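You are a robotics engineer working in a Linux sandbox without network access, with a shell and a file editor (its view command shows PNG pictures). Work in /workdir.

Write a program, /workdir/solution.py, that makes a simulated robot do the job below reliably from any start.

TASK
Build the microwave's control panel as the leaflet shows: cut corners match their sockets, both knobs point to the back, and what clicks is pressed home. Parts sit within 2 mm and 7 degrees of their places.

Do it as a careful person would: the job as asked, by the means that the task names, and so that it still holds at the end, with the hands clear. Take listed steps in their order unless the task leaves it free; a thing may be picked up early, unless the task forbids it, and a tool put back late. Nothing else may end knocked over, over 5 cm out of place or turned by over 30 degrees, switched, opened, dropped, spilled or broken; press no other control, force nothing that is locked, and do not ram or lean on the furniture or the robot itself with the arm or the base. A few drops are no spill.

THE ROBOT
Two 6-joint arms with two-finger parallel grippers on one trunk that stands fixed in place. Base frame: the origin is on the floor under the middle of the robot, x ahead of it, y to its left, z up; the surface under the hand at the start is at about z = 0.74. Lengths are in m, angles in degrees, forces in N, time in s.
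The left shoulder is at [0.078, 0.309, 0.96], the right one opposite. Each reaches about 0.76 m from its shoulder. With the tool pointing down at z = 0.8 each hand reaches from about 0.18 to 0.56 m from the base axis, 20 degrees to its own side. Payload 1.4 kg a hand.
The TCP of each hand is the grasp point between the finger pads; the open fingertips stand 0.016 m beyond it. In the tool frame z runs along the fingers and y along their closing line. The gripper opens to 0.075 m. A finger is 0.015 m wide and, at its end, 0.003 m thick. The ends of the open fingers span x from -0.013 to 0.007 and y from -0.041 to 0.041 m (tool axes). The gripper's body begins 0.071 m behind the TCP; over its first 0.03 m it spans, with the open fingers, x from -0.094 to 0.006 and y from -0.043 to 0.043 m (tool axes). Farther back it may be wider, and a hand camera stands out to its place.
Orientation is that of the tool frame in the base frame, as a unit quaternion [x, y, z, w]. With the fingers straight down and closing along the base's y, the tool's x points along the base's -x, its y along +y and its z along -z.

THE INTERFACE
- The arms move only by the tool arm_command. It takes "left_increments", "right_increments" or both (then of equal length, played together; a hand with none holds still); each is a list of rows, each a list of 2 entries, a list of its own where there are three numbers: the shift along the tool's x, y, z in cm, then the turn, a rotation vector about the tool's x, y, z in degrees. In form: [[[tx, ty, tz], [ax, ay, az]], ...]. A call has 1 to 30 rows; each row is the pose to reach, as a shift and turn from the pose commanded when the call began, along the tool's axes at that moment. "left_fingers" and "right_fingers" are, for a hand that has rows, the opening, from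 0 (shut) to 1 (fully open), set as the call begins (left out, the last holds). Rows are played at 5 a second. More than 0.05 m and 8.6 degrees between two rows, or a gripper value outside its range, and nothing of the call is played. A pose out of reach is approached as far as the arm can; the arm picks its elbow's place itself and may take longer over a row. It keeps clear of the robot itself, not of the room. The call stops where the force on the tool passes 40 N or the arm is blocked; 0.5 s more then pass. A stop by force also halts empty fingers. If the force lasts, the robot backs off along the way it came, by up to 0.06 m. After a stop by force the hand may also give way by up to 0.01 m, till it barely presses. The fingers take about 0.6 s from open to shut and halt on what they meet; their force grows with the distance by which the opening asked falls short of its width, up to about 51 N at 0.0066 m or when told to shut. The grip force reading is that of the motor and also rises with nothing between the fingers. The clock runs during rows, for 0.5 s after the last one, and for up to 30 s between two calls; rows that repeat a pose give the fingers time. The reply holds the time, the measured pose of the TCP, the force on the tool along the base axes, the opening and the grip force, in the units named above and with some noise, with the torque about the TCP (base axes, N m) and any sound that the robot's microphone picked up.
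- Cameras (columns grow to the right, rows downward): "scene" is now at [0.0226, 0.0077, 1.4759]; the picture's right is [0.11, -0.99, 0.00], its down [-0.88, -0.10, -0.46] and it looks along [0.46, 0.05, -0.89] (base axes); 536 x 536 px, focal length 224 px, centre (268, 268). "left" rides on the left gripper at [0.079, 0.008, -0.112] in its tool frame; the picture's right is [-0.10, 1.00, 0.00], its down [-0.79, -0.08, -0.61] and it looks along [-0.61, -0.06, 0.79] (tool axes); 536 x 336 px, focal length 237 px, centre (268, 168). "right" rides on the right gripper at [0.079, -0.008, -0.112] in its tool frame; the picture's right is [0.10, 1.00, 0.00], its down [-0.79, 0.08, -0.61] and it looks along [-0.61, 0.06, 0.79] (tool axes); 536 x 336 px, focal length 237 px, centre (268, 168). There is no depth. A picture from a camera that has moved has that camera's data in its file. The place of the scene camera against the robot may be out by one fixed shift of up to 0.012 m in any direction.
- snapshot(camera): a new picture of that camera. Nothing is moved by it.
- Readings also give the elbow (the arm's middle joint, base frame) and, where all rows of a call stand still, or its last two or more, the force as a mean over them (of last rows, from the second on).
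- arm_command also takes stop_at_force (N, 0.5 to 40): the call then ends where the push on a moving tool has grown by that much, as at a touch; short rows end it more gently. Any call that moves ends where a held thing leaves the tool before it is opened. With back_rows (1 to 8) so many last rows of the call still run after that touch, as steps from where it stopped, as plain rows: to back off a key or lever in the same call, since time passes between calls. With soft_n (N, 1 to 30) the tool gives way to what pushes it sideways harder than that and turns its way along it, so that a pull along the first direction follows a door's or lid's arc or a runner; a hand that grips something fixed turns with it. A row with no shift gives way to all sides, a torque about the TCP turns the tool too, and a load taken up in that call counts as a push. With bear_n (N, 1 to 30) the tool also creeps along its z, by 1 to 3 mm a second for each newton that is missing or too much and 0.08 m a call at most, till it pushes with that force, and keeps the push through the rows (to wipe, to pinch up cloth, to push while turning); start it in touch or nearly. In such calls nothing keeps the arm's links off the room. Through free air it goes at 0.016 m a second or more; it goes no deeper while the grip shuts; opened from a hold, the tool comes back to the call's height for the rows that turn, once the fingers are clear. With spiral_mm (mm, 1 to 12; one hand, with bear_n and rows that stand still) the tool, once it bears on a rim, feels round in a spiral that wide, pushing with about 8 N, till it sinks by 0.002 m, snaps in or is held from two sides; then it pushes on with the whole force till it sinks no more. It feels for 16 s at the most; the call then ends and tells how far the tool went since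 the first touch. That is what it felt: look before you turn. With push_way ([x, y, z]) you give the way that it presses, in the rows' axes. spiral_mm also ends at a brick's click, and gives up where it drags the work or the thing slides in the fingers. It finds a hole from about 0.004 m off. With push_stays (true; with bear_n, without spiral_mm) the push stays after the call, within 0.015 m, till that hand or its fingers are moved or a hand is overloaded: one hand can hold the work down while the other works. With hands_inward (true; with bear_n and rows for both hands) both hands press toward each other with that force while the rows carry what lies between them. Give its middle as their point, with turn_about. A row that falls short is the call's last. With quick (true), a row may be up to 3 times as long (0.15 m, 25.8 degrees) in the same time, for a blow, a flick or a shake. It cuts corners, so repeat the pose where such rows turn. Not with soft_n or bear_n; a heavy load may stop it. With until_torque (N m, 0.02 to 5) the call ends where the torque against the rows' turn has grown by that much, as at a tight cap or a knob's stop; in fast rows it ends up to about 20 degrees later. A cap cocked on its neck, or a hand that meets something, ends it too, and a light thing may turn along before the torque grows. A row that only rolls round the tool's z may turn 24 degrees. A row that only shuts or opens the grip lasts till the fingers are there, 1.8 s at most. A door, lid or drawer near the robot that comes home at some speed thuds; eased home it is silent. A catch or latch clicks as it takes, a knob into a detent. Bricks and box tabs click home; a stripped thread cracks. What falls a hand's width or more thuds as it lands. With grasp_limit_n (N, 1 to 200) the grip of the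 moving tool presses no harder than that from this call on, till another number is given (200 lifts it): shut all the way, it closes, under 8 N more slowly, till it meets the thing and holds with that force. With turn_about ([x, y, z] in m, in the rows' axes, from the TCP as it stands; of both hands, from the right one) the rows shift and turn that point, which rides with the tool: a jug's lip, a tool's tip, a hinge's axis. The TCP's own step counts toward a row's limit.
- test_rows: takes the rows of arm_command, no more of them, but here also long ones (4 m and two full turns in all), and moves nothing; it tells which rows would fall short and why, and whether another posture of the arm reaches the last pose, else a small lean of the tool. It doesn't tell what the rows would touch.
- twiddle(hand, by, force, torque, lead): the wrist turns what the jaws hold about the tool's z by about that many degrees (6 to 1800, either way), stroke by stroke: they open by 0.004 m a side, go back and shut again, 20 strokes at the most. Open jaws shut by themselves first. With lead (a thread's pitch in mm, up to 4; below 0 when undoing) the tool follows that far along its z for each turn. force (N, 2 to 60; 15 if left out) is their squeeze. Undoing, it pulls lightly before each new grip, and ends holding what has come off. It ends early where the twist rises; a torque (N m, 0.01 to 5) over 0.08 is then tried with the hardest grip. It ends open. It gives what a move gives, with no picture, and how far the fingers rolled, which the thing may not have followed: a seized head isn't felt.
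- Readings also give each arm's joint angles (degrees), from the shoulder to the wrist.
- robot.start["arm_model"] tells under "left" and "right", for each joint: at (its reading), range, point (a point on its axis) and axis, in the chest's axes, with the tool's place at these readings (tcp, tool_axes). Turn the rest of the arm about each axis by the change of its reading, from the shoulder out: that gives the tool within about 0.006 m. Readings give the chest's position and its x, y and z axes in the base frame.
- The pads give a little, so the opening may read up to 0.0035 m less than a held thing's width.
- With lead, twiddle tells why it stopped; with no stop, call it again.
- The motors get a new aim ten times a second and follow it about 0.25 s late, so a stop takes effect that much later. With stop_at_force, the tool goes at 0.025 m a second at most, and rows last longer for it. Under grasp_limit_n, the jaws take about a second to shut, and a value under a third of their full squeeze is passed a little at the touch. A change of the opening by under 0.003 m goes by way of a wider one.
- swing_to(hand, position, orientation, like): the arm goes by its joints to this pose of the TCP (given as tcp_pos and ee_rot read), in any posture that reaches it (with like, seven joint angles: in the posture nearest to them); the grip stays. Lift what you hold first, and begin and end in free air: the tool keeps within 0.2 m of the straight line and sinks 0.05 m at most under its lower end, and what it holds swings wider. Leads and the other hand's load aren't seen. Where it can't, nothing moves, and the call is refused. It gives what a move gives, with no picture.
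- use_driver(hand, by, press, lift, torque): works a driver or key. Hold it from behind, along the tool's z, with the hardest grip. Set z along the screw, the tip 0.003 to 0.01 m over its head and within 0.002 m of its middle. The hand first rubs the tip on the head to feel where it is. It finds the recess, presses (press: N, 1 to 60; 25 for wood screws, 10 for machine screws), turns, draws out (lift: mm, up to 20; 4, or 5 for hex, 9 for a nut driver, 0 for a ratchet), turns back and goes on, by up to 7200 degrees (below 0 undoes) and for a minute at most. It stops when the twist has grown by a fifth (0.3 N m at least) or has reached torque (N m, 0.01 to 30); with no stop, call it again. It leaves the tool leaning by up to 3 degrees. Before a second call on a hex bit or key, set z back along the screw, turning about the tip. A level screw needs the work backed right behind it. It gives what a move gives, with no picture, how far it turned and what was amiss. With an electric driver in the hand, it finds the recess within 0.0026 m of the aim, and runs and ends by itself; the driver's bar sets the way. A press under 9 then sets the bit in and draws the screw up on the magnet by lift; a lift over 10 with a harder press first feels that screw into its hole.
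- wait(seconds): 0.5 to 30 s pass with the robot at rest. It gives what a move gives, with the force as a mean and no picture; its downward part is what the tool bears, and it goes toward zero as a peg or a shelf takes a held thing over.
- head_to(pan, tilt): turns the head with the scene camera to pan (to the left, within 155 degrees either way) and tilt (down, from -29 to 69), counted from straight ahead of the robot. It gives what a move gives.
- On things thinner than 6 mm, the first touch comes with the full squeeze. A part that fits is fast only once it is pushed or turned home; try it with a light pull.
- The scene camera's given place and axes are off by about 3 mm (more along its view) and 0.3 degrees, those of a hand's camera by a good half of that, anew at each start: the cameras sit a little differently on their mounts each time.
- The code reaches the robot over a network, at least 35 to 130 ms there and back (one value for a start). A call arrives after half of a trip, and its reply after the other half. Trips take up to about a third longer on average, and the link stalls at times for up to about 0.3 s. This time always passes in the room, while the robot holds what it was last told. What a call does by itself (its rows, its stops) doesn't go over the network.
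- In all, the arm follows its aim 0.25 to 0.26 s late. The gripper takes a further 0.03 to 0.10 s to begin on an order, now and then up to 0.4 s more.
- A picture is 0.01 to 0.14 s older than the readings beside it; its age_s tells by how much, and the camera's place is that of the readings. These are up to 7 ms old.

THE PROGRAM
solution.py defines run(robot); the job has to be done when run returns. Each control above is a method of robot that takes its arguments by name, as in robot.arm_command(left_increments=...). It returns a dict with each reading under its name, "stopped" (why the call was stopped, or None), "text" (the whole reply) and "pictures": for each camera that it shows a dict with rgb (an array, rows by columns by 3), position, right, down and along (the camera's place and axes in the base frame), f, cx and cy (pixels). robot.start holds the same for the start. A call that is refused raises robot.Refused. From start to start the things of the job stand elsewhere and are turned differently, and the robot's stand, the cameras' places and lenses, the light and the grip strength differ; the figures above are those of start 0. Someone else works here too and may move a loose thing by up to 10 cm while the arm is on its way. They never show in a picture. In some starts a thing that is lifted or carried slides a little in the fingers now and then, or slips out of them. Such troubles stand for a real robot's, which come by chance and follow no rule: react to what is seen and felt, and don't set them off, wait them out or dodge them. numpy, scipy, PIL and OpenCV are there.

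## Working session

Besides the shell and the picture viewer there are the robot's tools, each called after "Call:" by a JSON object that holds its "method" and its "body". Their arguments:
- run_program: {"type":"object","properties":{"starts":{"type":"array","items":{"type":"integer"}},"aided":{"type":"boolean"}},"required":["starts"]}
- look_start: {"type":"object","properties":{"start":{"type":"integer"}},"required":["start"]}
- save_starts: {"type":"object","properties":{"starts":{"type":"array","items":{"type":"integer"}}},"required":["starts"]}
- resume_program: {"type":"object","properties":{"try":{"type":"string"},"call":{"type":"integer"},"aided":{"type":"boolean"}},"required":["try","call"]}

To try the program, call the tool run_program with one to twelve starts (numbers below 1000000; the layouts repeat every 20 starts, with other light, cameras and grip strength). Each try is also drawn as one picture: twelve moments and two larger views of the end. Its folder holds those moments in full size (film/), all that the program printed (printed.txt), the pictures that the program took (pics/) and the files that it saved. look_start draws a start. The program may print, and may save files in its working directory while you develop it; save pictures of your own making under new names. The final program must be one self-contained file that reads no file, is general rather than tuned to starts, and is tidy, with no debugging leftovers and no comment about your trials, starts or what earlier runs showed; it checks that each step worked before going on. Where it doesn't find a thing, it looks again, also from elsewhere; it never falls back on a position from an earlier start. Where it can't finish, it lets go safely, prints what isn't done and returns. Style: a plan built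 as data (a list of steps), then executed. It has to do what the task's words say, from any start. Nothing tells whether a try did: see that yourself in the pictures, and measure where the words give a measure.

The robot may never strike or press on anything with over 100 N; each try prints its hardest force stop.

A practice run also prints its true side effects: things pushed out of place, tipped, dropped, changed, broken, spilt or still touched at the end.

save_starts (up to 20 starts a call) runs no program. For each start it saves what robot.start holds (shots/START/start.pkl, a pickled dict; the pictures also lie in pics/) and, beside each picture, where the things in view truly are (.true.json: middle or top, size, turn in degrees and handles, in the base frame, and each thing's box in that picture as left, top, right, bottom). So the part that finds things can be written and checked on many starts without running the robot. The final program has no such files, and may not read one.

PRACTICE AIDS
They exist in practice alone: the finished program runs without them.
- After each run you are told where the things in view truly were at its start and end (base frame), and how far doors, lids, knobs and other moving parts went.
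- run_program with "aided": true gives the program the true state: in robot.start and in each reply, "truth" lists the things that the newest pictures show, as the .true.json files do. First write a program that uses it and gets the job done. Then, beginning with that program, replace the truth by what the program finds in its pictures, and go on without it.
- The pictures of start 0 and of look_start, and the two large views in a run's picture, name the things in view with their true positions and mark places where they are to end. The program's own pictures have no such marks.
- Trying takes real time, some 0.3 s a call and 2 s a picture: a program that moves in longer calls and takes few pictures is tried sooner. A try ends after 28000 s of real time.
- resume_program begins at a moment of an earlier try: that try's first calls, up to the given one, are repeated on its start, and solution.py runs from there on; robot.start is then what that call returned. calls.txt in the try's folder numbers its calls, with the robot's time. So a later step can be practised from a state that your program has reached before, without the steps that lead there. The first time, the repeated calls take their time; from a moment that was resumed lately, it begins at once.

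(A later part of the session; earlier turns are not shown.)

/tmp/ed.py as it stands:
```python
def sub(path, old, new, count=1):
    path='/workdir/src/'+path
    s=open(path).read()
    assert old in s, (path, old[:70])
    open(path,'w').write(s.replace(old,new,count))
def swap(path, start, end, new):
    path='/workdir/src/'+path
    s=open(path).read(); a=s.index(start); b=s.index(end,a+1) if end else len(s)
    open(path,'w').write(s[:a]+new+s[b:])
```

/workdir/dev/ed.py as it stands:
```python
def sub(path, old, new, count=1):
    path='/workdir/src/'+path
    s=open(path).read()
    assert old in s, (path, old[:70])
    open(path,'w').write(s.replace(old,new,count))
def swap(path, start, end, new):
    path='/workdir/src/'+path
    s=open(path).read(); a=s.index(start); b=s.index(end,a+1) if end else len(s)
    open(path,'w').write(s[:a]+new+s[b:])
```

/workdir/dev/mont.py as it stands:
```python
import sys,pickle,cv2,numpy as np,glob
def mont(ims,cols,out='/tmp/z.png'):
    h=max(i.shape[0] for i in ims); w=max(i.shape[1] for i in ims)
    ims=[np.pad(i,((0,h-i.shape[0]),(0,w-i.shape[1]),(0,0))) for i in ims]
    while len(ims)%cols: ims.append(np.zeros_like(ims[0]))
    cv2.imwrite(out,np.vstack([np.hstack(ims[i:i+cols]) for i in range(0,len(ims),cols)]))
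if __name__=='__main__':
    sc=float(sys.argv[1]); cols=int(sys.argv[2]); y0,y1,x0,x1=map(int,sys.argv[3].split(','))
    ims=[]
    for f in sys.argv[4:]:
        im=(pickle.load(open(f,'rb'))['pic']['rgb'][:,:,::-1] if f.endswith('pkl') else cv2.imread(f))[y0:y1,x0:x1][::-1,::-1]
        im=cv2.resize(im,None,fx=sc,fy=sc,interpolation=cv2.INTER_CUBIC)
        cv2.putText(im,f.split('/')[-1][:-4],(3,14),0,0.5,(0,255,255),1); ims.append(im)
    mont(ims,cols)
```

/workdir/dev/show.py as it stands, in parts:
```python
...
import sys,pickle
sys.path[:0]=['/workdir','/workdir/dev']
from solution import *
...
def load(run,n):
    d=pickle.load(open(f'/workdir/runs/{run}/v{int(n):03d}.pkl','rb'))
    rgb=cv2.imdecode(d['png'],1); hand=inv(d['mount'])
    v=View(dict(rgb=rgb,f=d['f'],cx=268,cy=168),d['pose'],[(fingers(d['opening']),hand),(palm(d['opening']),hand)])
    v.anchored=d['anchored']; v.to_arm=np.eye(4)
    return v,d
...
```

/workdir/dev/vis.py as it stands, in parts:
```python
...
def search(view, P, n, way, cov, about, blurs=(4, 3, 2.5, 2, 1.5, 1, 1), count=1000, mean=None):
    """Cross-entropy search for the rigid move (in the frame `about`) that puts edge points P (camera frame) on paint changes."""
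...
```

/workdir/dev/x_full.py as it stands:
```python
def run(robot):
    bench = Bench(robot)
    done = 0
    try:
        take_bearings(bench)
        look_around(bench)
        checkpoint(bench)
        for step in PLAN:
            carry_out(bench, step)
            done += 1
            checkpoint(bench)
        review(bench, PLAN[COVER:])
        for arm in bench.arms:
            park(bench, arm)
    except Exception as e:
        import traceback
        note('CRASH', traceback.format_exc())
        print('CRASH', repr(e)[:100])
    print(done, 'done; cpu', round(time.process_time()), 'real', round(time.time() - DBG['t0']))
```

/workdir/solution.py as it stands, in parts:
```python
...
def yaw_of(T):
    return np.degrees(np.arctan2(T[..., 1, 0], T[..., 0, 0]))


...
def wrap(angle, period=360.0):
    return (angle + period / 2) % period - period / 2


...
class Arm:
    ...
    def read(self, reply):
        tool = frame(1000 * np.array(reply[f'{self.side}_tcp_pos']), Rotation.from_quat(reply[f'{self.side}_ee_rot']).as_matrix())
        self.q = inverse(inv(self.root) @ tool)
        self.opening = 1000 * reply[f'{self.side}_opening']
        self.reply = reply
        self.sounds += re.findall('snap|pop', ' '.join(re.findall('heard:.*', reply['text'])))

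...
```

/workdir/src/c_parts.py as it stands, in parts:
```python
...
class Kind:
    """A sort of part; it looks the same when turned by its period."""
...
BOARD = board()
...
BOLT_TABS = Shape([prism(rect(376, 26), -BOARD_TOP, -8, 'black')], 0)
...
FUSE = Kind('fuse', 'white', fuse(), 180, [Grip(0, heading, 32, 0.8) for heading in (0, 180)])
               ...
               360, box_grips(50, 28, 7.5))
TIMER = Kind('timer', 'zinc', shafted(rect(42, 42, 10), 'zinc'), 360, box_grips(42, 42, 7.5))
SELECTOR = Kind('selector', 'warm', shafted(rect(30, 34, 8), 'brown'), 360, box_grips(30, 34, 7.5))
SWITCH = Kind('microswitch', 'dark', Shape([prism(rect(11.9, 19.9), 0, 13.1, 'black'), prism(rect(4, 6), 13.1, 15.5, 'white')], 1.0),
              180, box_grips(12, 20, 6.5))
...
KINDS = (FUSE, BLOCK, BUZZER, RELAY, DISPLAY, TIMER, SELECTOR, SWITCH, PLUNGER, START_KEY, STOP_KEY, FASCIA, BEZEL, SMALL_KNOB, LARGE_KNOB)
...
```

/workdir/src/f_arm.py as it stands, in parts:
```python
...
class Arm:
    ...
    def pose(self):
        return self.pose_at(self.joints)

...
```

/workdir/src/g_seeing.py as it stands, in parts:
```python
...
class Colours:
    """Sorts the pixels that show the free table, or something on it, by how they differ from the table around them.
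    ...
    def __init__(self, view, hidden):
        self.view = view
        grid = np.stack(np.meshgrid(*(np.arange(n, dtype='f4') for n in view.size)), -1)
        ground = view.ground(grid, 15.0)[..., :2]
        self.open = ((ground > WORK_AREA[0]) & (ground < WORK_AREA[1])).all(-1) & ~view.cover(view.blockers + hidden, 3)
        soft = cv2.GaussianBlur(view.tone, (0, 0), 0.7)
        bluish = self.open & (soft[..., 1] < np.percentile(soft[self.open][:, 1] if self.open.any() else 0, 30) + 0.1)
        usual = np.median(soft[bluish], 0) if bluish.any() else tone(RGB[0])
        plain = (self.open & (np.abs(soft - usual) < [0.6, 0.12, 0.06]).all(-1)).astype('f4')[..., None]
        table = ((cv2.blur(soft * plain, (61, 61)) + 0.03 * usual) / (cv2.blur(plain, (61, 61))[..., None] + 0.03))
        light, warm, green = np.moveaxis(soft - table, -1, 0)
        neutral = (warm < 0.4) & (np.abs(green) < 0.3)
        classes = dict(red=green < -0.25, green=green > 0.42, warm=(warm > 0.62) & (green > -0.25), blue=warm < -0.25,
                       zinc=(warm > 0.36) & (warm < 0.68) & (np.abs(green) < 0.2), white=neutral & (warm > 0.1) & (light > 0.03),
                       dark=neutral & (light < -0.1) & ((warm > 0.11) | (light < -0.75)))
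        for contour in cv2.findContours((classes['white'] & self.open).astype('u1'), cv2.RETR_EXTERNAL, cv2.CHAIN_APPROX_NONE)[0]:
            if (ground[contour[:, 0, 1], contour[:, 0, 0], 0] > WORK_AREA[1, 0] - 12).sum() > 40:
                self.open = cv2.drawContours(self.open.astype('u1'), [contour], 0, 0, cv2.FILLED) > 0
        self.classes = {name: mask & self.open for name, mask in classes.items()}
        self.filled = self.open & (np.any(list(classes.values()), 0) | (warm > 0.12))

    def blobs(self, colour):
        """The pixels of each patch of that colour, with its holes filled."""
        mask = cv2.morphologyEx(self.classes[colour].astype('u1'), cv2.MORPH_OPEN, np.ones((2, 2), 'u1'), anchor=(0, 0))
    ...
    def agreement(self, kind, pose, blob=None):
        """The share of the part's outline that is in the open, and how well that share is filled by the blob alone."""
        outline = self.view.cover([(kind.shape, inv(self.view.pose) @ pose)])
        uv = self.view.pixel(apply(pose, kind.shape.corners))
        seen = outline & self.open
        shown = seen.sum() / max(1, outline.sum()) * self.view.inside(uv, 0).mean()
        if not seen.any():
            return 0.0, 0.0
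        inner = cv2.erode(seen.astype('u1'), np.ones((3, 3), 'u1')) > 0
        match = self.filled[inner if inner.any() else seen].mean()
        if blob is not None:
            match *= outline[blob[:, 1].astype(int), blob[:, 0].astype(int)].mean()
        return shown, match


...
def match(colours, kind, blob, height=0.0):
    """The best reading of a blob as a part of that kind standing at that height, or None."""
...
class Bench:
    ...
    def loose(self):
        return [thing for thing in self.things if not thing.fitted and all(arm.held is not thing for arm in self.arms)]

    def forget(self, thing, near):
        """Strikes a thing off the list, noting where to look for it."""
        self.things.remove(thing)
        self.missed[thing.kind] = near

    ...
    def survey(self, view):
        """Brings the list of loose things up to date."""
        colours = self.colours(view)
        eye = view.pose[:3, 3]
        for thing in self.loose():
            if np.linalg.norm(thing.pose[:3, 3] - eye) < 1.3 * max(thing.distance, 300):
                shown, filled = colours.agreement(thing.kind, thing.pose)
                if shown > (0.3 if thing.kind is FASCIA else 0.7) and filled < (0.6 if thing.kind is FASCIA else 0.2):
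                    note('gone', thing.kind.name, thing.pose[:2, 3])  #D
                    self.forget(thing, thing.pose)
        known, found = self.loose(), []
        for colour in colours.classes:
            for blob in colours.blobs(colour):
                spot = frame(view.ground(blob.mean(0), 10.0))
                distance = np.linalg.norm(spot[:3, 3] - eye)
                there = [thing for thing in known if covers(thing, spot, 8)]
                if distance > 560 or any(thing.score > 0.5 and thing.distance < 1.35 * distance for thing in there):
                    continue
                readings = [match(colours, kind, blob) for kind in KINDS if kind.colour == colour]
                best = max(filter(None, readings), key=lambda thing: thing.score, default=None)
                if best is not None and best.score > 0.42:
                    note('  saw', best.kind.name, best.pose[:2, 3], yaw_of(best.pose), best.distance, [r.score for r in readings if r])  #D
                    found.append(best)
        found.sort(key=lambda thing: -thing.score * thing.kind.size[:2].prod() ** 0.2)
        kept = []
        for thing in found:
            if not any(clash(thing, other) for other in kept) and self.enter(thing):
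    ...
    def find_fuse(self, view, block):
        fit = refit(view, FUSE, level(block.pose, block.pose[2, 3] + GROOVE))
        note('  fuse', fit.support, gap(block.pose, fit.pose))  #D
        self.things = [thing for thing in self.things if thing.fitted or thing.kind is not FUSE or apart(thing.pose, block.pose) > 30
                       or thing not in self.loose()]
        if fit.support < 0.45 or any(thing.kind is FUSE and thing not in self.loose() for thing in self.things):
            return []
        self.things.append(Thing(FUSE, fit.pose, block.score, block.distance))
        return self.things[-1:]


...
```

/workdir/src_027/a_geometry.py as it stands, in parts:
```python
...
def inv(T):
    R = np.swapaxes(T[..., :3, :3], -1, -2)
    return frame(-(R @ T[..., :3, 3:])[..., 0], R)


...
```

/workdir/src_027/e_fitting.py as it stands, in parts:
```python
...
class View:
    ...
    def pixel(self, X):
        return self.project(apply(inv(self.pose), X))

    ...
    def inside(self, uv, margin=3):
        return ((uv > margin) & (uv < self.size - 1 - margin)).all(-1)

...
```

Call:
{"method": "run_program", "body": {"starts": [0,1,2,3,4,5,6,7], "aided": true}}

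```text
start 0: the program ran to its end; ended at 1230 s after 940 calls; force stops 0; side effects: none; picture: runs/028_start0/film.png
truly, at the start (base frame, m): power selector middle [0.571, 0.163, 0.758], turned -176.0 degrees; clockwork timer middle [0.347, 0.347, 0.758], turned -66.0 degrees; stop keycap middle [0.683, 0.011, 0.751], turned 75.0 degrees; start keycap middle [0.553, -0.163, 0.751], turned 163.0 degrees; door plunger middle [0.375, -0.255, 0.756], turned -137.0 degrees; display module middle [0.496, 0.216, 0.749], turned -107.0 degrees; relay middle [0.37, 0.099, 0.748], turned -9.0 degrees; buzzer middle [0.342, 0.18, 0.747], turned -49.0 degrees; line fuse middle [0.502, 0.342, 0.755], turned -62.0 degrees; microswitch middle [0.383, -0.164, 0.748], turned -18.0 degrees; fascia middle [0.618, -0.048, 0.748], turned -90.0 degrees; display bezel middle [0.754, -0.238, 0.746], turned -159.0 degrees; small knob middle [0.278, -0.018, 0.749], turned -98.0 degrees; large knob middle [0.547, -0.353, 0.749], turned -42.0 degrees; grooved block middle [0.502, 0.342, 0.747], turned -62.0 degrees
truly, at the end (base frame, m): power selector middle [0.505, 0.024, 0.774], turned -90.0 degrees; clockwork timer middle [0.505, -0.034, 0.774], turned -90.0 degrees; stop keycap middle [0.683, 0.011, 0.751], turned 75.0 degrees; start keycap middle [0.553, -0.163, 0.751], turned 163.0 degrees; door plunger middle [0.375, -0.255, 0.756], turned -137.0 degrees; display module middle [0.505, 0.094, 0.765], turned -90.0 degrees; relay middle [0.505, 0.054, 0.765], turned -90.0 degrees; buzzer middle [0.505, -0.07, 0.763], turned -130.0 degrees; line fuse middle [0.505, -0.002, 0.765], turned -90.0 degrees; microswitch middle [0.49, -0.234, 0.748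], turned 51.0 degrees; microswitch middle [0.505, -0.094, 0.764], turned 90.0 degrees; fascia middle [0.618, -0.048, 0.748], turned -90.0 degrees; display bezel middle [0.754, -0.238, 0.746], turned -159.0 degrees; small knob middle [0.278, -0.018, 0.749], turned -98.0 degrees; large knob middle [0.547, -0.353, 0.749], turned -42.0 degrees; grooved block middle [0.502, 0.342, 0.747], turned -62.0 degrees
CRASH Trouble('the microswitch could not be fitted')
7 done; cpu 105 real 1222

start 1: the program ran to its end; ended at 5061 s after 3972 calls; force stops 0; side effects: none; picture: runs/028_start1/film.png
truly, at the start (base frame, m): power selector middle [0.739, 0.31, 0.758], turned -87.0 degrees; clockwork timer middle [0.361, 0.357, 0.758], turned -127.0 degrees; stop keycap middle [0.637, -0.177, 0.751], turned 109.0 degrees; start keycap middle [0.636, -0.116, 0.751], turned 101.0 degrees; door plunger middle [0.468, -0.323, 0.756], turned -58.0 degrees; display module middle [0.609, 0.07, 0.749], turned 29.0 degrees; relay middle [0.634, 0.254, 0.748], turned -80.0 degrees; buzzer middle [0.476, 0.297, 0.747], turned -93.0 degrees; line fuse middle [0.437, 0.363, 0.755], turned -99.0 degrees; microswitch middle [0.434, 0.234, 0.748], turned 2.0 degrees; microswitch middle [0.324, -0.117, 0.748], turned 61.0 degrees; fascia middle [0.303, 0.139, 0.748], turned -96.0 degrees; display bezel middle [0.371, -0.334, 0.746], turned -47.0 degrees; small knob middle [0.419, -0.084, 0.749], turned 23.0 degrees; large knob middle [0.548, -0.3, 0.749], turned 56.0 degrees; grooved block middle [0.437, 0.363, 0.747], turned -99.0 degrees
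truly, at the end (base frame, m): power selector middle [0.52, 0.124, 0.773], turned -90.0 degrees; clockwork timer middle [0.505, 0.066, 0.774], turned -90.0 degrees; stop keycap middle [0.505, 0.006, 0.777], turned -89.0 degrees; start keycap middle [0.505, -0.018, 0.777], turned -90.0 degrees; door plunger middle [0.513, -0.046, 0.774], turned 90.0 degrees; display module middle [0.505, 0.194, 0.765], turned -89.0 degrees; relay middle [0.505, 0.154, 0.765], turned -90.0 degrees; buzzer middle [0.505, 0.03, 0.763], turned 172.0 degrees; line fuse middle [0.505, 0.098, 0.765], turned 90.0 degrees; fascia middle [0.412, 0.127, 0.748], turned -89.0 degrees; display bezel middle [0.371, -0.334, 0.746], turned -47.0 degrees; small knob middle [0.419, -0.084, 0.749], turned 23.0 degrees; large knob middle [0.548, -0.3, 0.749], turned 56.0 degrees; grooved block middle [0.437, 0.363, 0.747], turned -99.0 degrees
CRASH Trouble('the fascia could not be fitted')
11 done; cpu 444 real 4845

start 2: the program ran to its end; ended at 1144 s after 838 calls; force stops 0; side effects: none; picture: runs/028_start2/film.png
truly, at the start (base frame, m): power selector middle [0.297, 0.167, 0.758], turned 12.0 degrees; clockwork timer middle [0.411, 0.229, 0.758], turned 58.0 degrees; stop keycap middle [0.377, -0.269, 0.751], turned -53.0 degrees; start keycap middle [0.415, 0.025, 0.751], turned 166.0 degrees; door plunger middle [0.37, -0.063, 0.756], turned 32.0 degrees; display module middle [0.402, 0.104, 0.749], turned -37.0 degrees; relay middle [0.558, 0.412, 0.748], turned 81.0 degrees; buzzer middle [0.507, 0.426, 0.747], turned 16.0 degrees; line fuse middle [0.323, 0.266, 0.755], turned -89.0 degrees; microswitch middle [0.399, 0.172, 0.748], turned -67.0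 degrees; microswitch middle [0.367, -0.188, 0.748], turned 90.0 degrees; fascia middle [0.621, 0.063, 0.748], turned 109.0 degrees; display bezel middle [0.334, -0.374, 0.746], turned -95.0 degrees; small knob middle [0.571, -0.238, 0.749], turned 119.0 degrees; large knob middle [0.421, -0.147, 0.749], turned -10.0 degrees; grooved block middle [0.323, 0.266, 0.747], turned -89.0 degrees
truly, at the end (base frame, m): power selector middle [0.297, 0.167, 0.758], turned 12.0 degrees; clockwork timer middle [0.505, 0.016, 0.774], turned -90.0 degrees; stop keycap middle [0.377, -0.269, 0.751], turned -53.0 degrees; start keycap middle [0.415, 0.025, 0.751], turned 166.0 degrees; door plunger middle [0.37, -0.063, 0.756], turned 32.0 degrees; display module middle [0.505, 0.144, 0.765], turned -89.0 degrees; relay middle [0.505, 0.104, 0.765], turned -90.0 degrees; buzzer middle [0.505, -0.02, 0.763], turned -75.0 degrees; line fuse middle [0.505, 0.048, 0.765], turned -90.0 degrees; microswitch middle [0.399, 0.172, 0.748], turned -67.0 degrees; microswitch middle [0.367, -0.188, 0.748], turned 90.0 degrees; fascia middle [0.621, 0.063, 0.748], turned 109.0 degrees; display bezel middle [0.334, -0.374, 0.746], turned -95.0 degrees; small knob middle [0.571, -0.238, 0.749], turned 119.0 degrees; large knob middle [0.421, -0.147, 0.749], turned -10.0 degrees; grooved block middle [0.323, 0.265, 0.747], turned -89.0 degrees
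CRASH Trouble('the selector could not be fitted')
5 done; cpu 106 real 1156

start 3: the program ran to its end; ended at 5298 s after 4062 calls; force stops 0; side effects: none; picture: runs/028_start3/film.png
truly, at the start (base frame, m): power selector middle [0.325, 0.011, 0.758], turned -114.0 degrees; clockwork timer middle [0.407, 0.306, 0.758], turned -129.0 degrees; stop keycap middle [0.633, -0.349, 0.751], turned 137.0 degrees; start keycap middle [0.368, -0.239, 0.751], turned -176.0 degrees; door plunger middle [0.391, -0.536, 0.756], turned -100.0 degrees; display module middle [0.424, -0.003, 0.749], turned -70.0 degrees; relay middle [0.587, 0.196, 0.748], turned 83.0 degrees; buzzer middle [0.678, 0.064, 0.747], turned 174.0 degrees; line fuse middle [0.474, 0.155, 0.755], turned -82.0 degrees; microswitch middle [0.574, -0.373, 0.748], turned -161.0 degrees; microswitch middle [0.516, -0.482, 0.748], turned -34.0 degrees; fascia middle [0.607, -0.038, 0.748], turned -87.0 degrees; display bezel middle [0.451, -0.499, 0.746], turned -91.0 degrees; small knob middle [0.585, -0.438, 0.749], turned 148.0 degrees; large knob middle [0.57, -0.313, 0.749], turned -56.0 degrees; grooved block middle [0.474, 0.155, 0.747], turned -82.0 degrees
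truly, at the end (base frame, m): power selector middle [0.505, -0.026, 0.774], turned -90.0 degrees; clockwork timer middle [0.505, -0.084, 0.774], turned -90.0 degrees; stop keycap middle [0.515, -0.144, 0.775], turned -91.0 degrees; start keycap middle [0.515, -0.168, 0.775], turned -90.0 degrees; door plunger middle [0.518, -0.196, 0.777], turned 91.0 degrees; display module middle [0.505, 0.044, 0.765], turned -90.0 degrees; relay middle [0.505, 0.004, 0.765], turned -90.0 degrees; buzzer middle [0.505, -0.12, 0.763], turned 172.0 degrees; line fuse middle [0.505, -0.052, 0.765], turned -90.0 degrees; microswitch middle [0.505, -0.144, 0.764], turned -90.0 degrees; microswitch middle [0.505, -0.168, 0.764], turned 90.0 degrees; fascia middle [0.383, -0.054, 0.748], turned -88.0 degrees; display bezel middle [0.451, -0.499, 0.746], turned -91.0 degrees; small knob middle [0.585, -0.438, 0.749], turned 148.0 degrees; large knob middle [0.57, -0.313, 0.749], turned -56.0 degrees
CRASH Trouble('the fascia could not be fitted')
11 done; cpu 491 real 4939

start 4: the program ran to its end; ended at 743 s after 546 calls; force stops 0; side effects: none; picture: runs/028_start4/film.png
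truly, at the start (base frame, m): power selector middle [0.586, 0.086, 0.758], turned 175.0 degrees; clockwork timer middle [0.484, 0.159, 0.758], turned -168.0 degrees; stop keycap middle [0.361, -0.302, 0.751], turned -20.0 degrees; start keycap middle [0.388, -0.225, 0.751], turned -125.0 degrees; door plunger middle [0.597, -0.453, 0.756], turned -49.0 degrees; display module middle [0.571, 0.236, 0.749], turned 45.0 degrees; relay middle [0.347, 0.018, 0.748], turned -96.0 degrees; buzzer middle [0.569, 0.358, 0.747], turned 25.0 degrees; line fuse middle [0.411, 0.185, 0.755], turned -66.0 degrees; microswitch middle [0.487, -0.336, 0.748], turned 76.0 degrees; microswitch middle [0.361, -0.151, 0.748], turned -27.0 degrees; fascia middle [0.618, -0.12, 0.748], turned -94.0 degrees; display bezel middle [0.583, -0.377, 0.746], turned 121.0 degrees; small knob middle [0.467, -0.455, 0.749], turned 102.0 degrees; large knob middle [0.412, -0.012, 0.749], turned -95.0 degrees; grooved block middle [0.411, 0.185, 0.747], turned -66.0 degrees
truly, at the end (base frame, m): power selector middle [0.586, 0.086, 0.758], turned 175.0 degrees; clockwork timer middle [0.484, 0.159, 0.758], turned -168.0 degrees; stop keycap middle [0.361, -0.302, 0.751], turned -20.0 degrees; start keycap middle [0.388, -0.225, 0.751], turned -125.0 degrees; door plunger middle [0.597, -0.453, 0.756], turned -49.0 degrees; display module middle [0.571, 0.236, 0.749], turned 45.0 degrees; relay middle [0.347, 0.018, 0.748], turned -96.0 degrees; buzzer middle [0.569, 0.358, 0.747], turned 25.0 degrees; line fuse middle [0.411, 0.185, 0.755], turned -66.0 degrees; microswitch middle [0.487, -0.336, 0.748], turned 76.0 degrees; fascia middle [0.618, -0.12, 0.748], turned -94.0 degrees; display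 bezel middle [0.583, -0.377, 0.746], turned 121.0 degrees; small knob middle [0.467, -0.455, 0.749], turned 102.0 degrees; large knob middle [0.412, -0.012, 0.749], turned -95.0 degrees; grooved block middle [0.411, 0.185, 0.747], turned -66.0 degrees; leaflet middle [0.833, -0.027, 0.873], turned -93.0 degrees
CRASH Trouble('the fuse could not be fitted')
0 done; cpu 92 real 765

start 5: the program ran to its end; ended at 1145 s after 928 calls; force stops 0; side effects: none; picture: runs/028_start5/film.png
truly, at the start (base frame, m): power selector middle [0.48, 0.428, 0.758], turned -166.0 degrees; clockwork timer middle [0.592, 0.364, 0.758], turned 51.0 degrees; stop keycap middle [0.699, -0.183, 0.751], turned -22.0 degrees; start keycap middle [0.42, -0.146, 0.751], turned 23.0 degrees; door plunger middle [0.546, -0.408, 0.756], turned 108.0 degrees; display module middle [0.463, 0.137, 0.749], turned -173.0 degrees; relay middle [0.28, 0.28, 0.748], turned -125.0 degrees; buzzer middle [0.482, 0.226, 0.747], turned 80.0 degrees; line fuse middle [0.523, 0.317, 0.755], turned -114.0 degrees; microswitch middle [0.381, 0.217, 0.748], turned 62.0 degrees; microswitch middle [0.414, -0.091, 0.748], turned 59.0 degrees; fascia middle [0.67, 0.12, 0.748], turned 101.0 degrees; display bezel middle [0.444, 0.012, 0.746], turned 150.0 degrees; small knob middle [0.474, -0.152, 0.749], turned 52.0 degrees; large knob middle [0.571, -0.275, 0.749], turned 84.0 degrees; grooved block middle [0.523, 0.317, 0.747], turned -114.0 degrees
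truly, at the end (base frame, m): clockwork timer middle [0.447, 0.074, 0.758], turned -31.0 degrees; start keycap middle [0.42, -0.146, 0.751], turned 23.0 degrees; door plunger middle [0.546, -0.408, 0.756], turned 108.0 degrees; display module middle [0.555, 0.144, 0.765], turned -90.0 degrees; relay middle [0.555, 0.104, 0.765], turned -90.0 degrees; buzzer middle [0.555, -0.02, 0.763], turned 103.0 degrees; line fuse middle [0.55, -0.002, 0.759], turned -91.0 degrees; microswitch middle [0.414, -0.091, 0.748], turned 59.0 degrees; fascia middle [0.67, 0.12, 0.748], turned 101.0 degrees; display bezel middle [0.444, 0.012, 0.746], turned 150.0 degrees; small knob middle [0.474, -0.152, 0.749], turned 52.0 degrees; large knob middle [0.571, -0.275, 0.749], turned 84.0 degrees; leaflet middle [0.875, 0.121, 0.873], turned -98.0 degrees
CRASH Trouble('the timer could not be fitted')
4 done; cpu 69 real 1261

start 6: the program ran to its end; ended at 3813 s after 2800 calls; force stops 0; side effects: none; picture: runs/028_start6/film.png
truly, at the start (base frame, m): power selector middle [0.417, 0.099, 0.758], turned 51.0 degrees; clockwork timer middle [0.676, 0.346, 0.758], turned -61.0 degrees; stop keycap middle [0.493, -0.261, 0.751], turned -54.0 degrees; start keycap middle [0.397, -0.278, 0.751], turned 72.0 degrees; door plunger middle [0.428, -0.222, 0.756], turned -53.0 degrees; display module middle [0.537, 0.328, 0.749], turned -21.0 degrees; relay middle [0.452, 0.173, 0.748], turned 98.0 degrees; buzzer middle [0.476, 0.302, 0.747], turned -25.0 degrees; line fuse middle [0.422, 0.34, 0.755], turned -83.0 degrees; microswitch middle [0.356, 0.063, 0.748], turned -11.0 degrees; microswitch middle [0.4, 0.037, 0.748], turned 14.0 degrees; fascia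 middle [0.632, 0.126, 0.748], turned -68.0 degrees; display bezel middle [0.632, -0.271, 0.746], turned 53.0 degrees; small knob middle [0.501, -0.364, 0.749], turned 76.0 degrees; large knob middle [0.512, -0.165, 0.749], turned -170.0 degrees; grooved block middle [0.422, 0.34, 0.747], turned -83.0 degrees
truly, at the end (base frame, m): power selector middle [0.505, 0.124, 0.774], turned -90.0 degrees; clockwork timer middle [0.495, 0.066, 0.777], turned -90.0 degrees; stop keycap middle [0.515, 0.006, 0.775], turned 90.0 degrees; start keycap middle [0.515, -0.018, 0.775], turned 89.0 degrees; door plunger middle [0.517, -0.046, 0.777], turned 90.0 degrees; display module middle [0.505, 0.194, 0.765], turned -89.0 degrees; relay middle [0.505, 0.154, 0.765], turned -90.0 degrees; buzzer middle [0.505, 0.03, 0.763], turned -109.0 degrees; line fuse middle [0.505, 0.098, 0.765], turned 90.0 degrees; microswitch middle [0.505, -0.018, 0.764], turned 89.0 degrees; microswitch middle [0.505, 0.006, 0.764], turned -90.0 degrees; fascia middle [0.41, 0.115, 0.748], turned -90.0 degrees; display bezel middle [0.632, -0.271, 0.746], turned 53.0 degrees; small knob middle [0.501, -0.364, 0.749], turned 76.0 degrees; large knob middle [0.512, -0.165, 0.749], turned -170.0 degrees; grooved block middle [0.422, 0.34, 0.747], turned -83.0 degrees
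CRASH Trouble('the fascia could not be fitted')
11 done; cpu 341 real 3677

start 7: the program ran to its end; ended at 812 s after 647 calls; force stops 0; side effects: none; picture: runs/028_start7/film.png
truly, at the start (base frame, m): power selector middle [0.411, 0.013, 0.758], turned 33.0 degrees; clockwork timer middle [0.547, 0.222, 0.758], turned -45.0 degrees; stop keycap middle [0.395, -0.086, 0.751], turned -157.0 degrees; start keycap middle [0.433, -0.267, 0.751], turned -130.0 degrees; door plunger middle [0.231, -0.306, 0.756], turned -40.0 degrees; display module middle [0.563, 0.406, 0.749], turned -96.0 degrees; relay middle [0.62, 0.369, 0.748], turned -107.0 degrees; buzzer middle [0.631, 0.247, 0.747], turned -157.0 degrees; line fuse middle [0.552, 0.292, 0.755], turned -105.0 degrees; microswitch middle [0.424, -0.384, 0.748], turned -156.0 degrees; microswitch middle [0.311, -0.07, 0.748], turned 83.0 degrees; fascia middle [0.635, -0.014, 0.748], turned -89.0 degrees; display bezel middle [0.597, -0.393, 0.746], turned 40.0 degrees; small knob middle [0.422, -0.544, 0.749], turned -165.0 degrees; large knob middle [0.498, -0.292, 0.749], turned 16.0 degrees; grooved block middle [0.552, 0.292, 0.747], turned -105.0 degrees
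truly, at the end (base frame, m): power selector middle [0.505, 0.024, 0.774], turned -90.0 degrees; clockwork timer middle [0.505, -0.034, 0.776], turned -92.0 degrees; stop keycap middle [0.583, -0.099, 0.751], turned -77.0 degrees; start keycap middle [0.513, -0.118, 0.775], turned -90.0 degrees; door plunger middle [0.574, -0.145, 0.757], turned 97.0 degrees; display module middle [0.505, 0.094, 0.765], turned -90.0 degrees; fascia middle [0.506, -0.02, 0.777], turned -90.0 degrees; display bezel middle [0.597, -0.393, 0.746], turned 40.0 degrees; small knob middle [0.422, -0.544, 0.749], turned -165.0 degrees; large knob middle [0.498, -0.292, 0.749], turned 16.0 degrees; leaflet middle [0.839, -0.065, 0.873], turned -86.0 degrees
CRASH Trouble('the fascia could not be fitted')
11 done; cpu 109 real 965
```

```bash
cd /workdir; for s in 0 2 4 5 7; do echo "== s$s"; grep "TROUBLE\|UNLATCH\|NOTE slid\|TEXT" runs/028_start$s/log.txt | grep -v "heard: snap\]$" | cut -c1-125 | sed 's/TROUBLE//' | head -13; done
```

```text
== s0
c150 v46 NOTE slid [-1.00 -0.00 1.00 0.00 0.00 0.00] 0.85
c484 v133  the microswitch is nowhere to be seen
c560 v157  the microswitch is nowhere to be seen
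c636 v181  the microswitch is nowhere to be seen
c712 v205  the microswitch is nowhere to be seen
c788 v229  the microswitch is nowhere to be seen
c864 v253  the microswitch is nowhere to be seen
c940 v277  the microswitch is nowhere to be seen
== s2
c382 v110  the selector is nowhere to be seen
c458 v134  the selector is nowhere to be seen
c534 v158  the selector is nowhere to be seen
c610 v182  the selector is nowhere to be seen
c686 v206  the selector is nowhere to be seen
c762 v230  the selector is nowhere to be seen
c838 v254  the selector is nowhere to be seen
== s4
c208 v64  the fuse is nowhere to be seen
c284 v88  the fuse is nowhere to be seen
c360 v112  the fuse is nowhere to be seen
c396 v123  the fuse is not where it was
c482 v150  the fuse is nowhere to be seen
c546 v170  no hand can take the fuse
c546 v170  no hand can take the fuse
== s5
c264 v62 NOTE UNLATCHED
c468 v108  the left arm does not reach there
c544 v124  the left arm does not reach there
c621 v141  the left arm does not reach there
c697 v158  the left arm does not reach there
c771 v175  the left arm does not reach there
c845 v192  the left arm does not reach there
c919 v208  the left arm does not reach there
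== s7
c220 v62  the relay is not where it was
c293 v79 TEXT [heard: pop]
c638 v168  the fascia does not sit right
c647 v171  the timer does not sit right
c647 v171  no hand can take the timer
c647 v171  no hand can take the timer
c647 v171  no hand can take the timer
c647 v171  no hand can take the timer
c647 v171  no hand can take the timer
c647 v171  no hand can take the timer
c647 v171  the timer could not be fitted
c647 v171  no hand can take the timer
c647 v171  no hand can take the timer
```

```bash
cd /workdir; cat > dev/why.py <<'E'
"""why.py RUN name v0 v1 : how the survey reads the blob at a thing's true place"""
import sys
sys.path[:0]=['/workdir','/workdir/dev']
from show import *
run,name,a,b=sys.argv[1],sys.argv[2],int(sys.argv[3]),int(sys.argv[4]); near=np.array(list(map(float,sys.argv[5].split(',')))) if len(sys.argv)>5 else None
ims=[]
for n in range(a,b+1):
    v,d=load(run,n)
    for t in d['truth']:
        c=np.array(t['centre'])*1000-[0,0,740]
        if name not in t['name'] or near is not None and np.linalg.norm(c[:2]-near)>20: continue
        c[:2]+=d['board'][:2,3]-np.round((d['board'][:2,3]-[5,30])/50)*50-[5,30]
        uv=v.pixel(c); dist=np.linalg.norm(c-v.pose[:3,3])
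        if not v.inside(uv,6) or dist>480: continue
        T=inv(v.pose)@d['board']; col=Colours(v,[(BOARD,T),(BOLT_TABS,T)]); out=[]
        for colour in col.classes:
            for blob in col.blobs(colour):
                if np.linalg.norm(blob-uv,axis=1).min()<8:
                    out.append((colour,len(blob),[(k.name[:6],round(r.score,2)) for k in KINDS if k.colour==colour for r in [match(col,k,blob)] if r]))
        print(n,int(dist),out)
        x,y=uv.astype(int); P=cv2.copyMakeBorder(v.rgb.astype('u1')[...,::-1],40,40,40,40,0)[y:y+80,x:x+80]
        im=np.ascontiguousarray(cv2.resize(P,None,fx=3,fy=3,interpolation=cv2.INTER_CUBIC)[::-1,::-1]); cv2.putText(im,str(n),(3,14),0,0.5,(0,255,255),1); ims.append(im)
if ims: mont(ims[:12],6)
E
python3 dev/why.py 028_start2 selector 17 40; grep "saw\|gone" runs/028_start2/log.txt | awk '$0 ~ /\[(29|30|28)[0-9]\.[0-9]+ 1[4-7][0-9]/' | head -8 | cut -c1-120;  cp /tmp/z.png /tmp/z1.png; python3 dev/why.py 028_start0 switch 17 40 490,-234;  grep "saw\|gone" runs/028_start0/log.txt | awk '$0 ~ /\[(48|49)[0-9]\.[0-9]+ -2[2-5][0-9]/' | head -8| cut -c1-120; cp /tmp/z.png /tmp/z2.png; python3 dev/why.py 028_start4 block 17 40;  grep "saw\|gone\|  fuse" runs/028_start4/log.txt | grep "block\|fuse" | head -12 | cut -c1-120; python3 -c "
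import cv2,numpy as np
ims=[cv2.imread(f'/tmp/{n}.png')[:240] for n in ('z1','z2','z')]; w=max(i.shape[1] for i in ims)
cv2.imwrite('/tmp/z.png',np.vstack([np.pad(i,((0,0),(0,w-i.shape[1]),(0,0))) for i in ims]))"
```

```text
22 317 [('warm', 152, [('groove', np.float64(0.53)), ('relay', np.float64(0.53))]), ('zinc', 448, [('timer', np.float64(0.39))])]
23 370 [('warm', 560, [('groove', np.float64(0.38)), ('relay', np.float64(0.33)), ('select', np.float64(0.8))]), ('zinc', 41, [])]
24 291 [('warm', 592, [('groove', np.float64(0.26)), ('relay', np.float64(0.34)), ('select', np.float64(0.83))]), ('zinc', 46, [])]
25 326 [('warm', 70, []), ('zinc', 763, [('timer', np.float64(0.35))])]
c73 v21   saw relay [307.09 160.30] -168.59 378.13 [0.38 0.50 0.45]
c76 v22   saw grooved block [297.45 161.88] 116.39 334.23 [0.53 0.53]
17 259 [('dark', 353, [('buzzer', np.float64(0.37)), ('micros', np.float64(0.76)), ('door p', np.float64(0.16)), ('bezel', np.float64(0.12))])]
31 398 []
34 319 [('white', 25, []), ('dark', 197, [('buzzer', np.float64(0.11)), ('micros', np.float64(0.67)), ('door p', np.float64(0.13))])]
c82 v24   saw microswitch [481.78 -236.91] 42.58 520.28 [0.30 0.50]
c111 v33   saw buzzer [487.47 -239.41] -0.07 288.92 [0.51 0.47]
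18 441 []
20 298 [('warm', 344, [('groove', np.float64(0.59)), ('relay', np.float64(0.62))]), ('zinc', 520, []), ('zinc', 370, []), ('white', 276, [('fuse', np.float64(0.13))])]
21 304 [('warm', 157, [('groove', np.float64(0.44)), ('relay', np.float64(0.77))]), ('white', 61, [('fuse', np.float64(0.48))])]
22 434 [('warm', 115, [('groove', np.float64(0.72)), ('relay', np.float64(0.38))]), ('warm', 182, [('groove', np.float64(0.73)), ('relay', np.float64(0.49)), ('select', np.float64(0.42))]), ('zinc', 67, []), ('white', 94, [('fuse', np.float64(0.36))])]
23 352 [('warm', 133, [('groove', np.float64(0.74)), ('relay', np.float64(0.65))]), ('warm', 102, [('groove', np.float64(0.74)), ('relay', np.float64(0.59))]), ('zinc', 90, []), ('white', 79, [('fuse', np.float64(0.39))])]
24 310 [('warm', 125, [('relay', np.float64(0.51))])]
28 421 [('warm', 65, [('relay', np.float64(0.68))]), ('warm', 112, [('groove', np.float64(0.77)), ('relay', np.float64(0.59))]), ('white', 75, [('fuse', np.float64(0.16))])]
35 461 [('warm', 303, [('groove', np.float64(0.78)), ('relay', np.float64(0.69)), ('select', np.float64(0.29))]), ('zinc', 98, []), ('white', 109, [('fuse', np.float64(0.27))])]
c392 v122   saw grooved block [404.07 657.61] 97.77 539.49 [0.51 0.37]
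c392 v122   fuse 0.49 [6.63 2.08 12.18 0.02 -0.03 -0.26]
c546 v170   saw fuse [824.22 -88.11] 165.14 519.84 [0.58]
```

View /tmp/z.png

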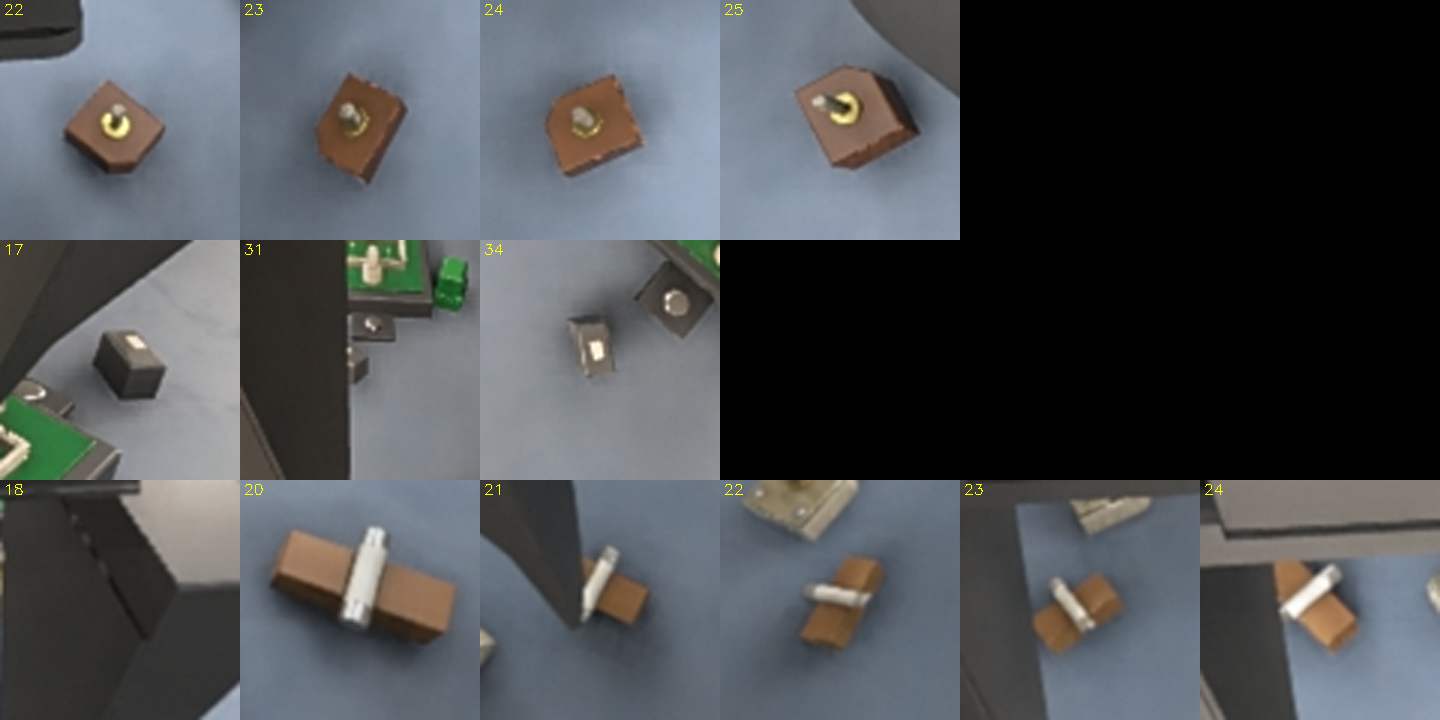

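```bash
cd /workdir
python3 - <<'E'
import sys; sys.path.insert(0,'/workdir/dev')
from ed import *
sub('g_seeing.py',"""green=green > 0.42, warm=(warm > 0.62) & (green > -0.25), blue=warm < -0.25,
                       zinc=(warm > 0.36) & (warm < 0.68) & (np.abs(green) < 0.2), white=neutral & (warm > 0.1) & (light > 0.03),
""","""green=green > 0.42, warm=(warm > 0.36) & (green > -0.25) & (green < 0.3),
                       blue=warm < -0.25, white=neutral & (warm > 0.1) & (light > 0.03),
""")
sub('c_parts.py',"Kind('timer', 'zinc',","Kind('timer', 'warm',")
sub('g_seeing.py',"""            match *= outline[blob[:, 1].astype(int), blob[:, 0].astype(int)].mean()
""","""            near, far = (cv2.dilate(outline.astype('u1'), np.ones((n, n), 'u1')) > 0 for n in (5, 9))
            fringe = far & ~near & self.open
            match *= near[blob[:, 1].astype(int), blob[:, 0].astype(int)].mean() * (1 - (self.filled & fringe).sum() / max(1, fringe.sum()))
""")
sub('g_seeing.py',"and how well that share is filled by the blob alone.","and how well that share is filled; with a blob, by that alone and with bare table round it.")
sub('g_seeing.py',"""any(thing.score > 0.5 and thing.distance < 1.35 * distance for thing in there)""","""any(thing.score > 0.72 and thing.distance < 1.35 * distance for thing in there)""")
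sub('g_seeing.py',"for kind in KINDS if kind.colour == colour]","for kind in KINDS if kind.colour == colour and self.lacks(kind)]")
sub('g_seeing.py',"""    def forget(self""","""    def lacks(self, kind):
        \"\"\"How many parts of that kind are still to be fitted.\"\"\"
        return 1 + (kind is SWITCH) - sum(thing.kind is kind for thing in self.things if thing not in self.loose())

    def forget(self""")
sub('g_seeing.py',"""        self.things.remove(thing)
        self.missed""","""        self.things.remove(thing)
        self.missed""")
sub('g_seeing.py',"""        for thing in self.loose():
            if np.linalg.norm(thing.pose[:3, 3] - eye) < 1.3""","""        for thing in self.loose():
            if not self.lacks(thing.kind):
                thing.score = min(thing.score, 0.3)
            if np.linalg.norm(thing.pose[:3, 3] - eye) < 1.3""")
sub('g_seeing.py',"if fit.support < 0.45 or any(thing.kind is FUSE and thing not in self.loose() for thing in self.things):","if fit.support < 0.45 or not self.lacks(FUSE):")
E
./build.sh dev/x_full.py
cat > dev/surv.py <<'E'
import sys,re
sys.path[:0]=['/workdir','/workdir/dev']
from show import *
import solution
solution.note=lambda *a:None
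NAME={'power selector':'selector','clockwork timer':'timer','line fuse':'fuse','display bezel':'bezel'}
def one(run):
    log=open(f'/workdir/runs/{run}/log.txt').read(); last=int(re.search(r'v(\d+) CHECKPOINT',log).group(1))
    b=object.__new__(Bench); b.arms=[]; b.things=[]; b.missed={}; T={}
    for n in range(last-23,last+1):
        v,d=load(run,n); b.board=d['board']; b.survey(v)
        for t in d['truth']:
            if t['name']!='leaflet': T[(t['name'],tuple(np.round(t['centre'][:2],2)))]=t
    off=d['board'][:2,3]-np.round((d['board'][:2,3]-[5,30])/50)*50-[5,30]; out=[]; used=set(); sc=[]
    for t in T.values():
        name=NAME.get(t['name'],t['name']); c=np.array(t['centre'][:2])*1000+off
        m=[x for x in b.things if x.kind.name==name and np.linalg.norm(x.pose[:2,3]-c)<14]
        if m:
            used.add(m[0]); sc.append(m[0].score); dy=wrap(yaw_of(m[0].pose)-t['yaw'],m[0].kind.period)
            if abs(dy)>12 and name!='buzzer': out.append(f'{name} yaw {dy:.0f}')
            if m[0].score<0.55: out.append(f'{name} low {m[0].score:.2f} d{m[0].distance:.0f}')
        else: out.append(f'MISSING {name} {c.round()}')
    out+=[f'EXTRA {x.kind.name} {x.pose[:2,3].round()} {x.score:.2f}' for x in b.things if x not in used]
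    return run,len(T),round(float(np.median(sc)),2),out
if __name__=='__main__':
    from multiprocessing import Pool
    cv2.setNumThreads(1)
    with Pool(2) as p:
        for r in p.imap(one,sys.argv[1:]): print(*r)
E
time OMP_NUM_THREADS=1 python3 dev/surv.py $(cd runs; ls -d 028_*)
```

```text
028_start0 16 0.83 []
028_start1 16 0.8 []
028_start2 16 0.81 []
028_start3 16 0.8 ['EXTRA fuse [ 520. -501.] 0.51']
028_start4 16 0.77 ['MISSING fuse [424. 193.]', 'MISSING grooved block [424. 193.]', 'EXTRA relay [417. 198.] 0.70', 'EXTRA relay [424. 182.] 0.53']
028_start5 16 0.79 []
028_start6 16 0.82 ['MISSING small knob [ 505. -343.]', 'EXTRA small knob [ 520. -348.] 0.80']
028_start7 16 0.81 ['MISSING door plunger [ 248. -326.]', 'MISSING display module [580. 386.]', 'MISSING relay [637. 349.]', 'MISSING microswitch [ 441. -404.]', 'MISSING small knob [ 439. -564.]', 'MISSING bezel [ 614. -413.]', 'EXTRA display module [597. 392.] 0.84', 'EXTRA relay [656. 352.] 0.86', 'EXTRA bezel [ 599. -419.] 0.81', 'EXTRA microswitch [ 426. -402.] 0.77', 'EXTRA small knob [ 417. -563.] 0.86', 'EXTRA door plunger [ 233. -318.] 0.83']
real	1m16.265s
user	2m16.225s
sys	0m0.932s
```

```bash
cd /workdir; python3 - <<'E'
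import sys; sys.path.insert(0,'/workdir/dev')
from ed import *
sub('g_seeing.py',"""        self.filled = self.open & (np.any(list(classes.values()), 0) | (warm > 0.12))
""","""        self.filled = self.open & (np.any(list(classes.values()), 0) | (warm > 0.12))
        across_fuse = cv2.morphologyEx(self.classes['warm'].astype('u1'), cv2.MORPH_CLOSE, np.ones((11, 11), 'u1')) > 0
        self.classes['warm'] |= across_fuse & self.open & (self.filled | (light > 0.1))
""")
sub('../dev/why.py',"round(r.score,2)","round(float(r.score),2)")
E
./build.sh dev/x_full.py; python3 dev/why.py 028_start4 block 17 40 | cut -c1-200; sed -i 's/<14\]/<26]/' dev/surv.py; OMP_NUM_THREADS=1 python3 dev/surv.py $(cd runs; ls -d 028_*)
```

```text
18 441 []
20 298 [('warm', 1215, [('groove', 0.55), ('relay', 0.29), ('timer', 0.14), ('select', 0.31)]), ('white', 276, [('fuse', 0.09)])]
21 304 [('warm', 217, [('groove', 0.42), ('relay', 0.7), ('select', 0.25)]), ('white', 61, [('fuse', 0.35)])]
22 434 [('warm', 455, [('groove', 0.7), ('relay', 0.33), ('timer', 0.18), ('select', 0.42)]), ('white', 94, [('fuse', 0.28)])]
23 352 [('warm', 371, [('groove', 0.69), ('relay', 0.27), ('timer', 0.18), ('select', 0.29)]), ('white', 79, [('fuse', 0.26)])]
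24 310 [('warm', 164, [('groove', 0.28), ('relay', 0.53)])]
28 421 [('warm', 308, [('groove', 0.74), ('relay', 0.27), ('timer', 0.19), ('select', 0.42)]), ('white', 75, [('fuse', 0.16)])]
35 461 [('warm', 692, [('groove', 0.74), ('relay', 0.32), ('timer', 0.14), ('select', 0.32)]), ('white', 109, [('fuse', 0.15)])]
028_start0 16 0.82 []
028_start1 16 0.8 []
028_start2 16 0.81 []
028_start3 16 0.8 ['EXTRA fuse [ 520. -501.] 0.51']
028_start4 16 0.77 ['MISSING fuse [424. 193.]', 'MISSING grooved block [424. 193.]', 'EXTRA relay [417. 198.] 0.70', 'EXTRA relay [424. 182.] 0.53']
028_start5 16 0.79 []
028_start6 16 0.82 []
028_start7 16 0.82 []
```

```bash
cd /workdir; awk '/PICK fascia/{f=1} f' runs/028_start7/log.txt | grep "SEAT\|MISS\|felt\|ends\|way\|AFTER\|heard\|POKE\|poked" | cut -c1-120 | head -24;  python3 - <<'E'
import pickle
for n in range(160,169):
    d=pickle.load(open(f'/workdir/runs/028_start7/v{n:03d}.pkl','rb'))
    print(n,[(t['name'][:5],[int(round(x*1000)) for x in t['centre']],t['tilt']) for t in d['truth'] if any(k in t['name'] for k in ('key','plung','fascia','timer'))])
E
```

```text
c594 v160 SEAT -92.42 pitch 36.52 heading -2.42 leeway 69.16 tip 10.51
c597 v161   MISS False [-3.48 -54.73 16.85 -1.20 1.19 -0.28] []
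c598 v161  way [0 0]
c604 v162   MISS True [-2.13 5.60 16.01 0.93 0.02 0.89] []
c610 v163   MISS True [-0.75 -0.10 17.66 -0.00 -0.02 -0.07] []
c611 v163    felt [0.00 0.00 -1.50] [2.16 8.38 15.71 1.68 -0.85 0.54]
c612 v164   MISS True [2.15 7.67 16.04 1.75 -0.88 0.40] []
c614 v164  way [0 0]
c620 v165   MISS True [0.70 0.22 17.84 -0.41 -0.20 0.13] []
c621 v165    felt [0.00 0.00 -1.50] [0.77 1.97 7.70 0.24 -0.23 0.45]
c622 v166   MISS True [1.13 1.81 7.72 0.30 -0.31 0.41] []
c623 v166    felt [0.00 0.00 -2.50] [1.05 1.78 5.12 -0.14 -1.06 0.53]
c623 v166     ends [2.32 7.93]
c624 v166    felt [0.00 0.00 -3.50] [0.72 1.52 5.15 -0.08 -1.08 0.48]
c624 v166     ends [2.30 8.00]
c625 v166    felt [0.00 0.00 -3.50] [0.73 1.99 3.03 -0.55 -0.95 0.42]
c625 v166     ends [0.52 5.53]
c626 v166    felt [0.00 0.00 -2.00] [0.93 2.48 3.01 0.26 -0.96 0.52]
c627 v166    felt [0.00 0.00 -2.00] [0.91 2.52 1.28 -0.44 -0.39 0.52]
c638 v168   AFTER fascia 2 [2.12 -0.27 7.56 0.61 -3.16 -0.07] 0.59 0.45 []
c639 v169   AFTER timer 1 [-0.09 -0.12 4.10 0.76 0.30 -0.41] 0.78 0.00 []
c647 v171   AFTER timer 2 [-0.20 2.96 0.99 29.35 -1.09 -0.38] 0.75 0.00 []
160 [('clock', [505, -34, 774], 0), ('stop ', [505, -94, 777], 0), ('start', [505, -118, 777], 0), ('door ', [505, -146, 772], 0), ('fasci', [632, -13, 763], 1)]
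161 [('clock', [505, -34, 774], 0), ('stop ', [500, -94, 777], 21), ('start', [495, -118, 775], 29), ('door ', [494, -146, 777], 72), ('fasci', [449, -17, 790], 2)]
162 [('clock', [503, -34, 776], 7), ('stop ', [583, -99, 751], 180), ('start', [515, -118, 775], 30), ('door ', [574, -145, 757], 90), ('fasci', [508, -18, 789], 1)]
163 [('clock', [503, -34, 776], 7), ('stop ', [583, -99, 751], 180), ('start', [515, -118, 775], 30), ('door ', [574, -145, 757], 90), ('fasci', [503, -19, 790], 1)]
164 [('clock', [504, -34, 776], 7), ('stop ', [583, -99, 751], 180), ('start', [515, -118, 775], 30), ('door ', [574, -145, 757], 90), ('fasci', [511, -22, 788], 2)]
165 [('clock', [503, -34, 776], 7), ('stop ', [583, -99, 751], 180), ('start', [515, -118, 775], 30), ('door ', [574, -145, 757], 90), ('fasci', [504, -20, 790], 1)]
166 [('clock', [504, -34, 776], 7), ('stop ', [583, -99, 751], 180), ('start', [515, -118, 775], 28), ('door ', [574, -145, 757], 90), ('fasci', [506, -20, 780], 1)]
167 [('clock', [505, -34, 776], 7), ('stop ', [583, -99, 751], 180), ('start', [513, -118, 775], 26), ('door ', [574, -145, 757], 90), ('fasci', [506, -20, 777], 2)]
168 [('clock', [505, -34, 776], 7), ('stop ', [583, -99, 751], 180), ('start', [513, -118, 775], 26), ('door ', [574, -145, 757], 90), ('fasci', [506, -20, 777], 2)]
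```

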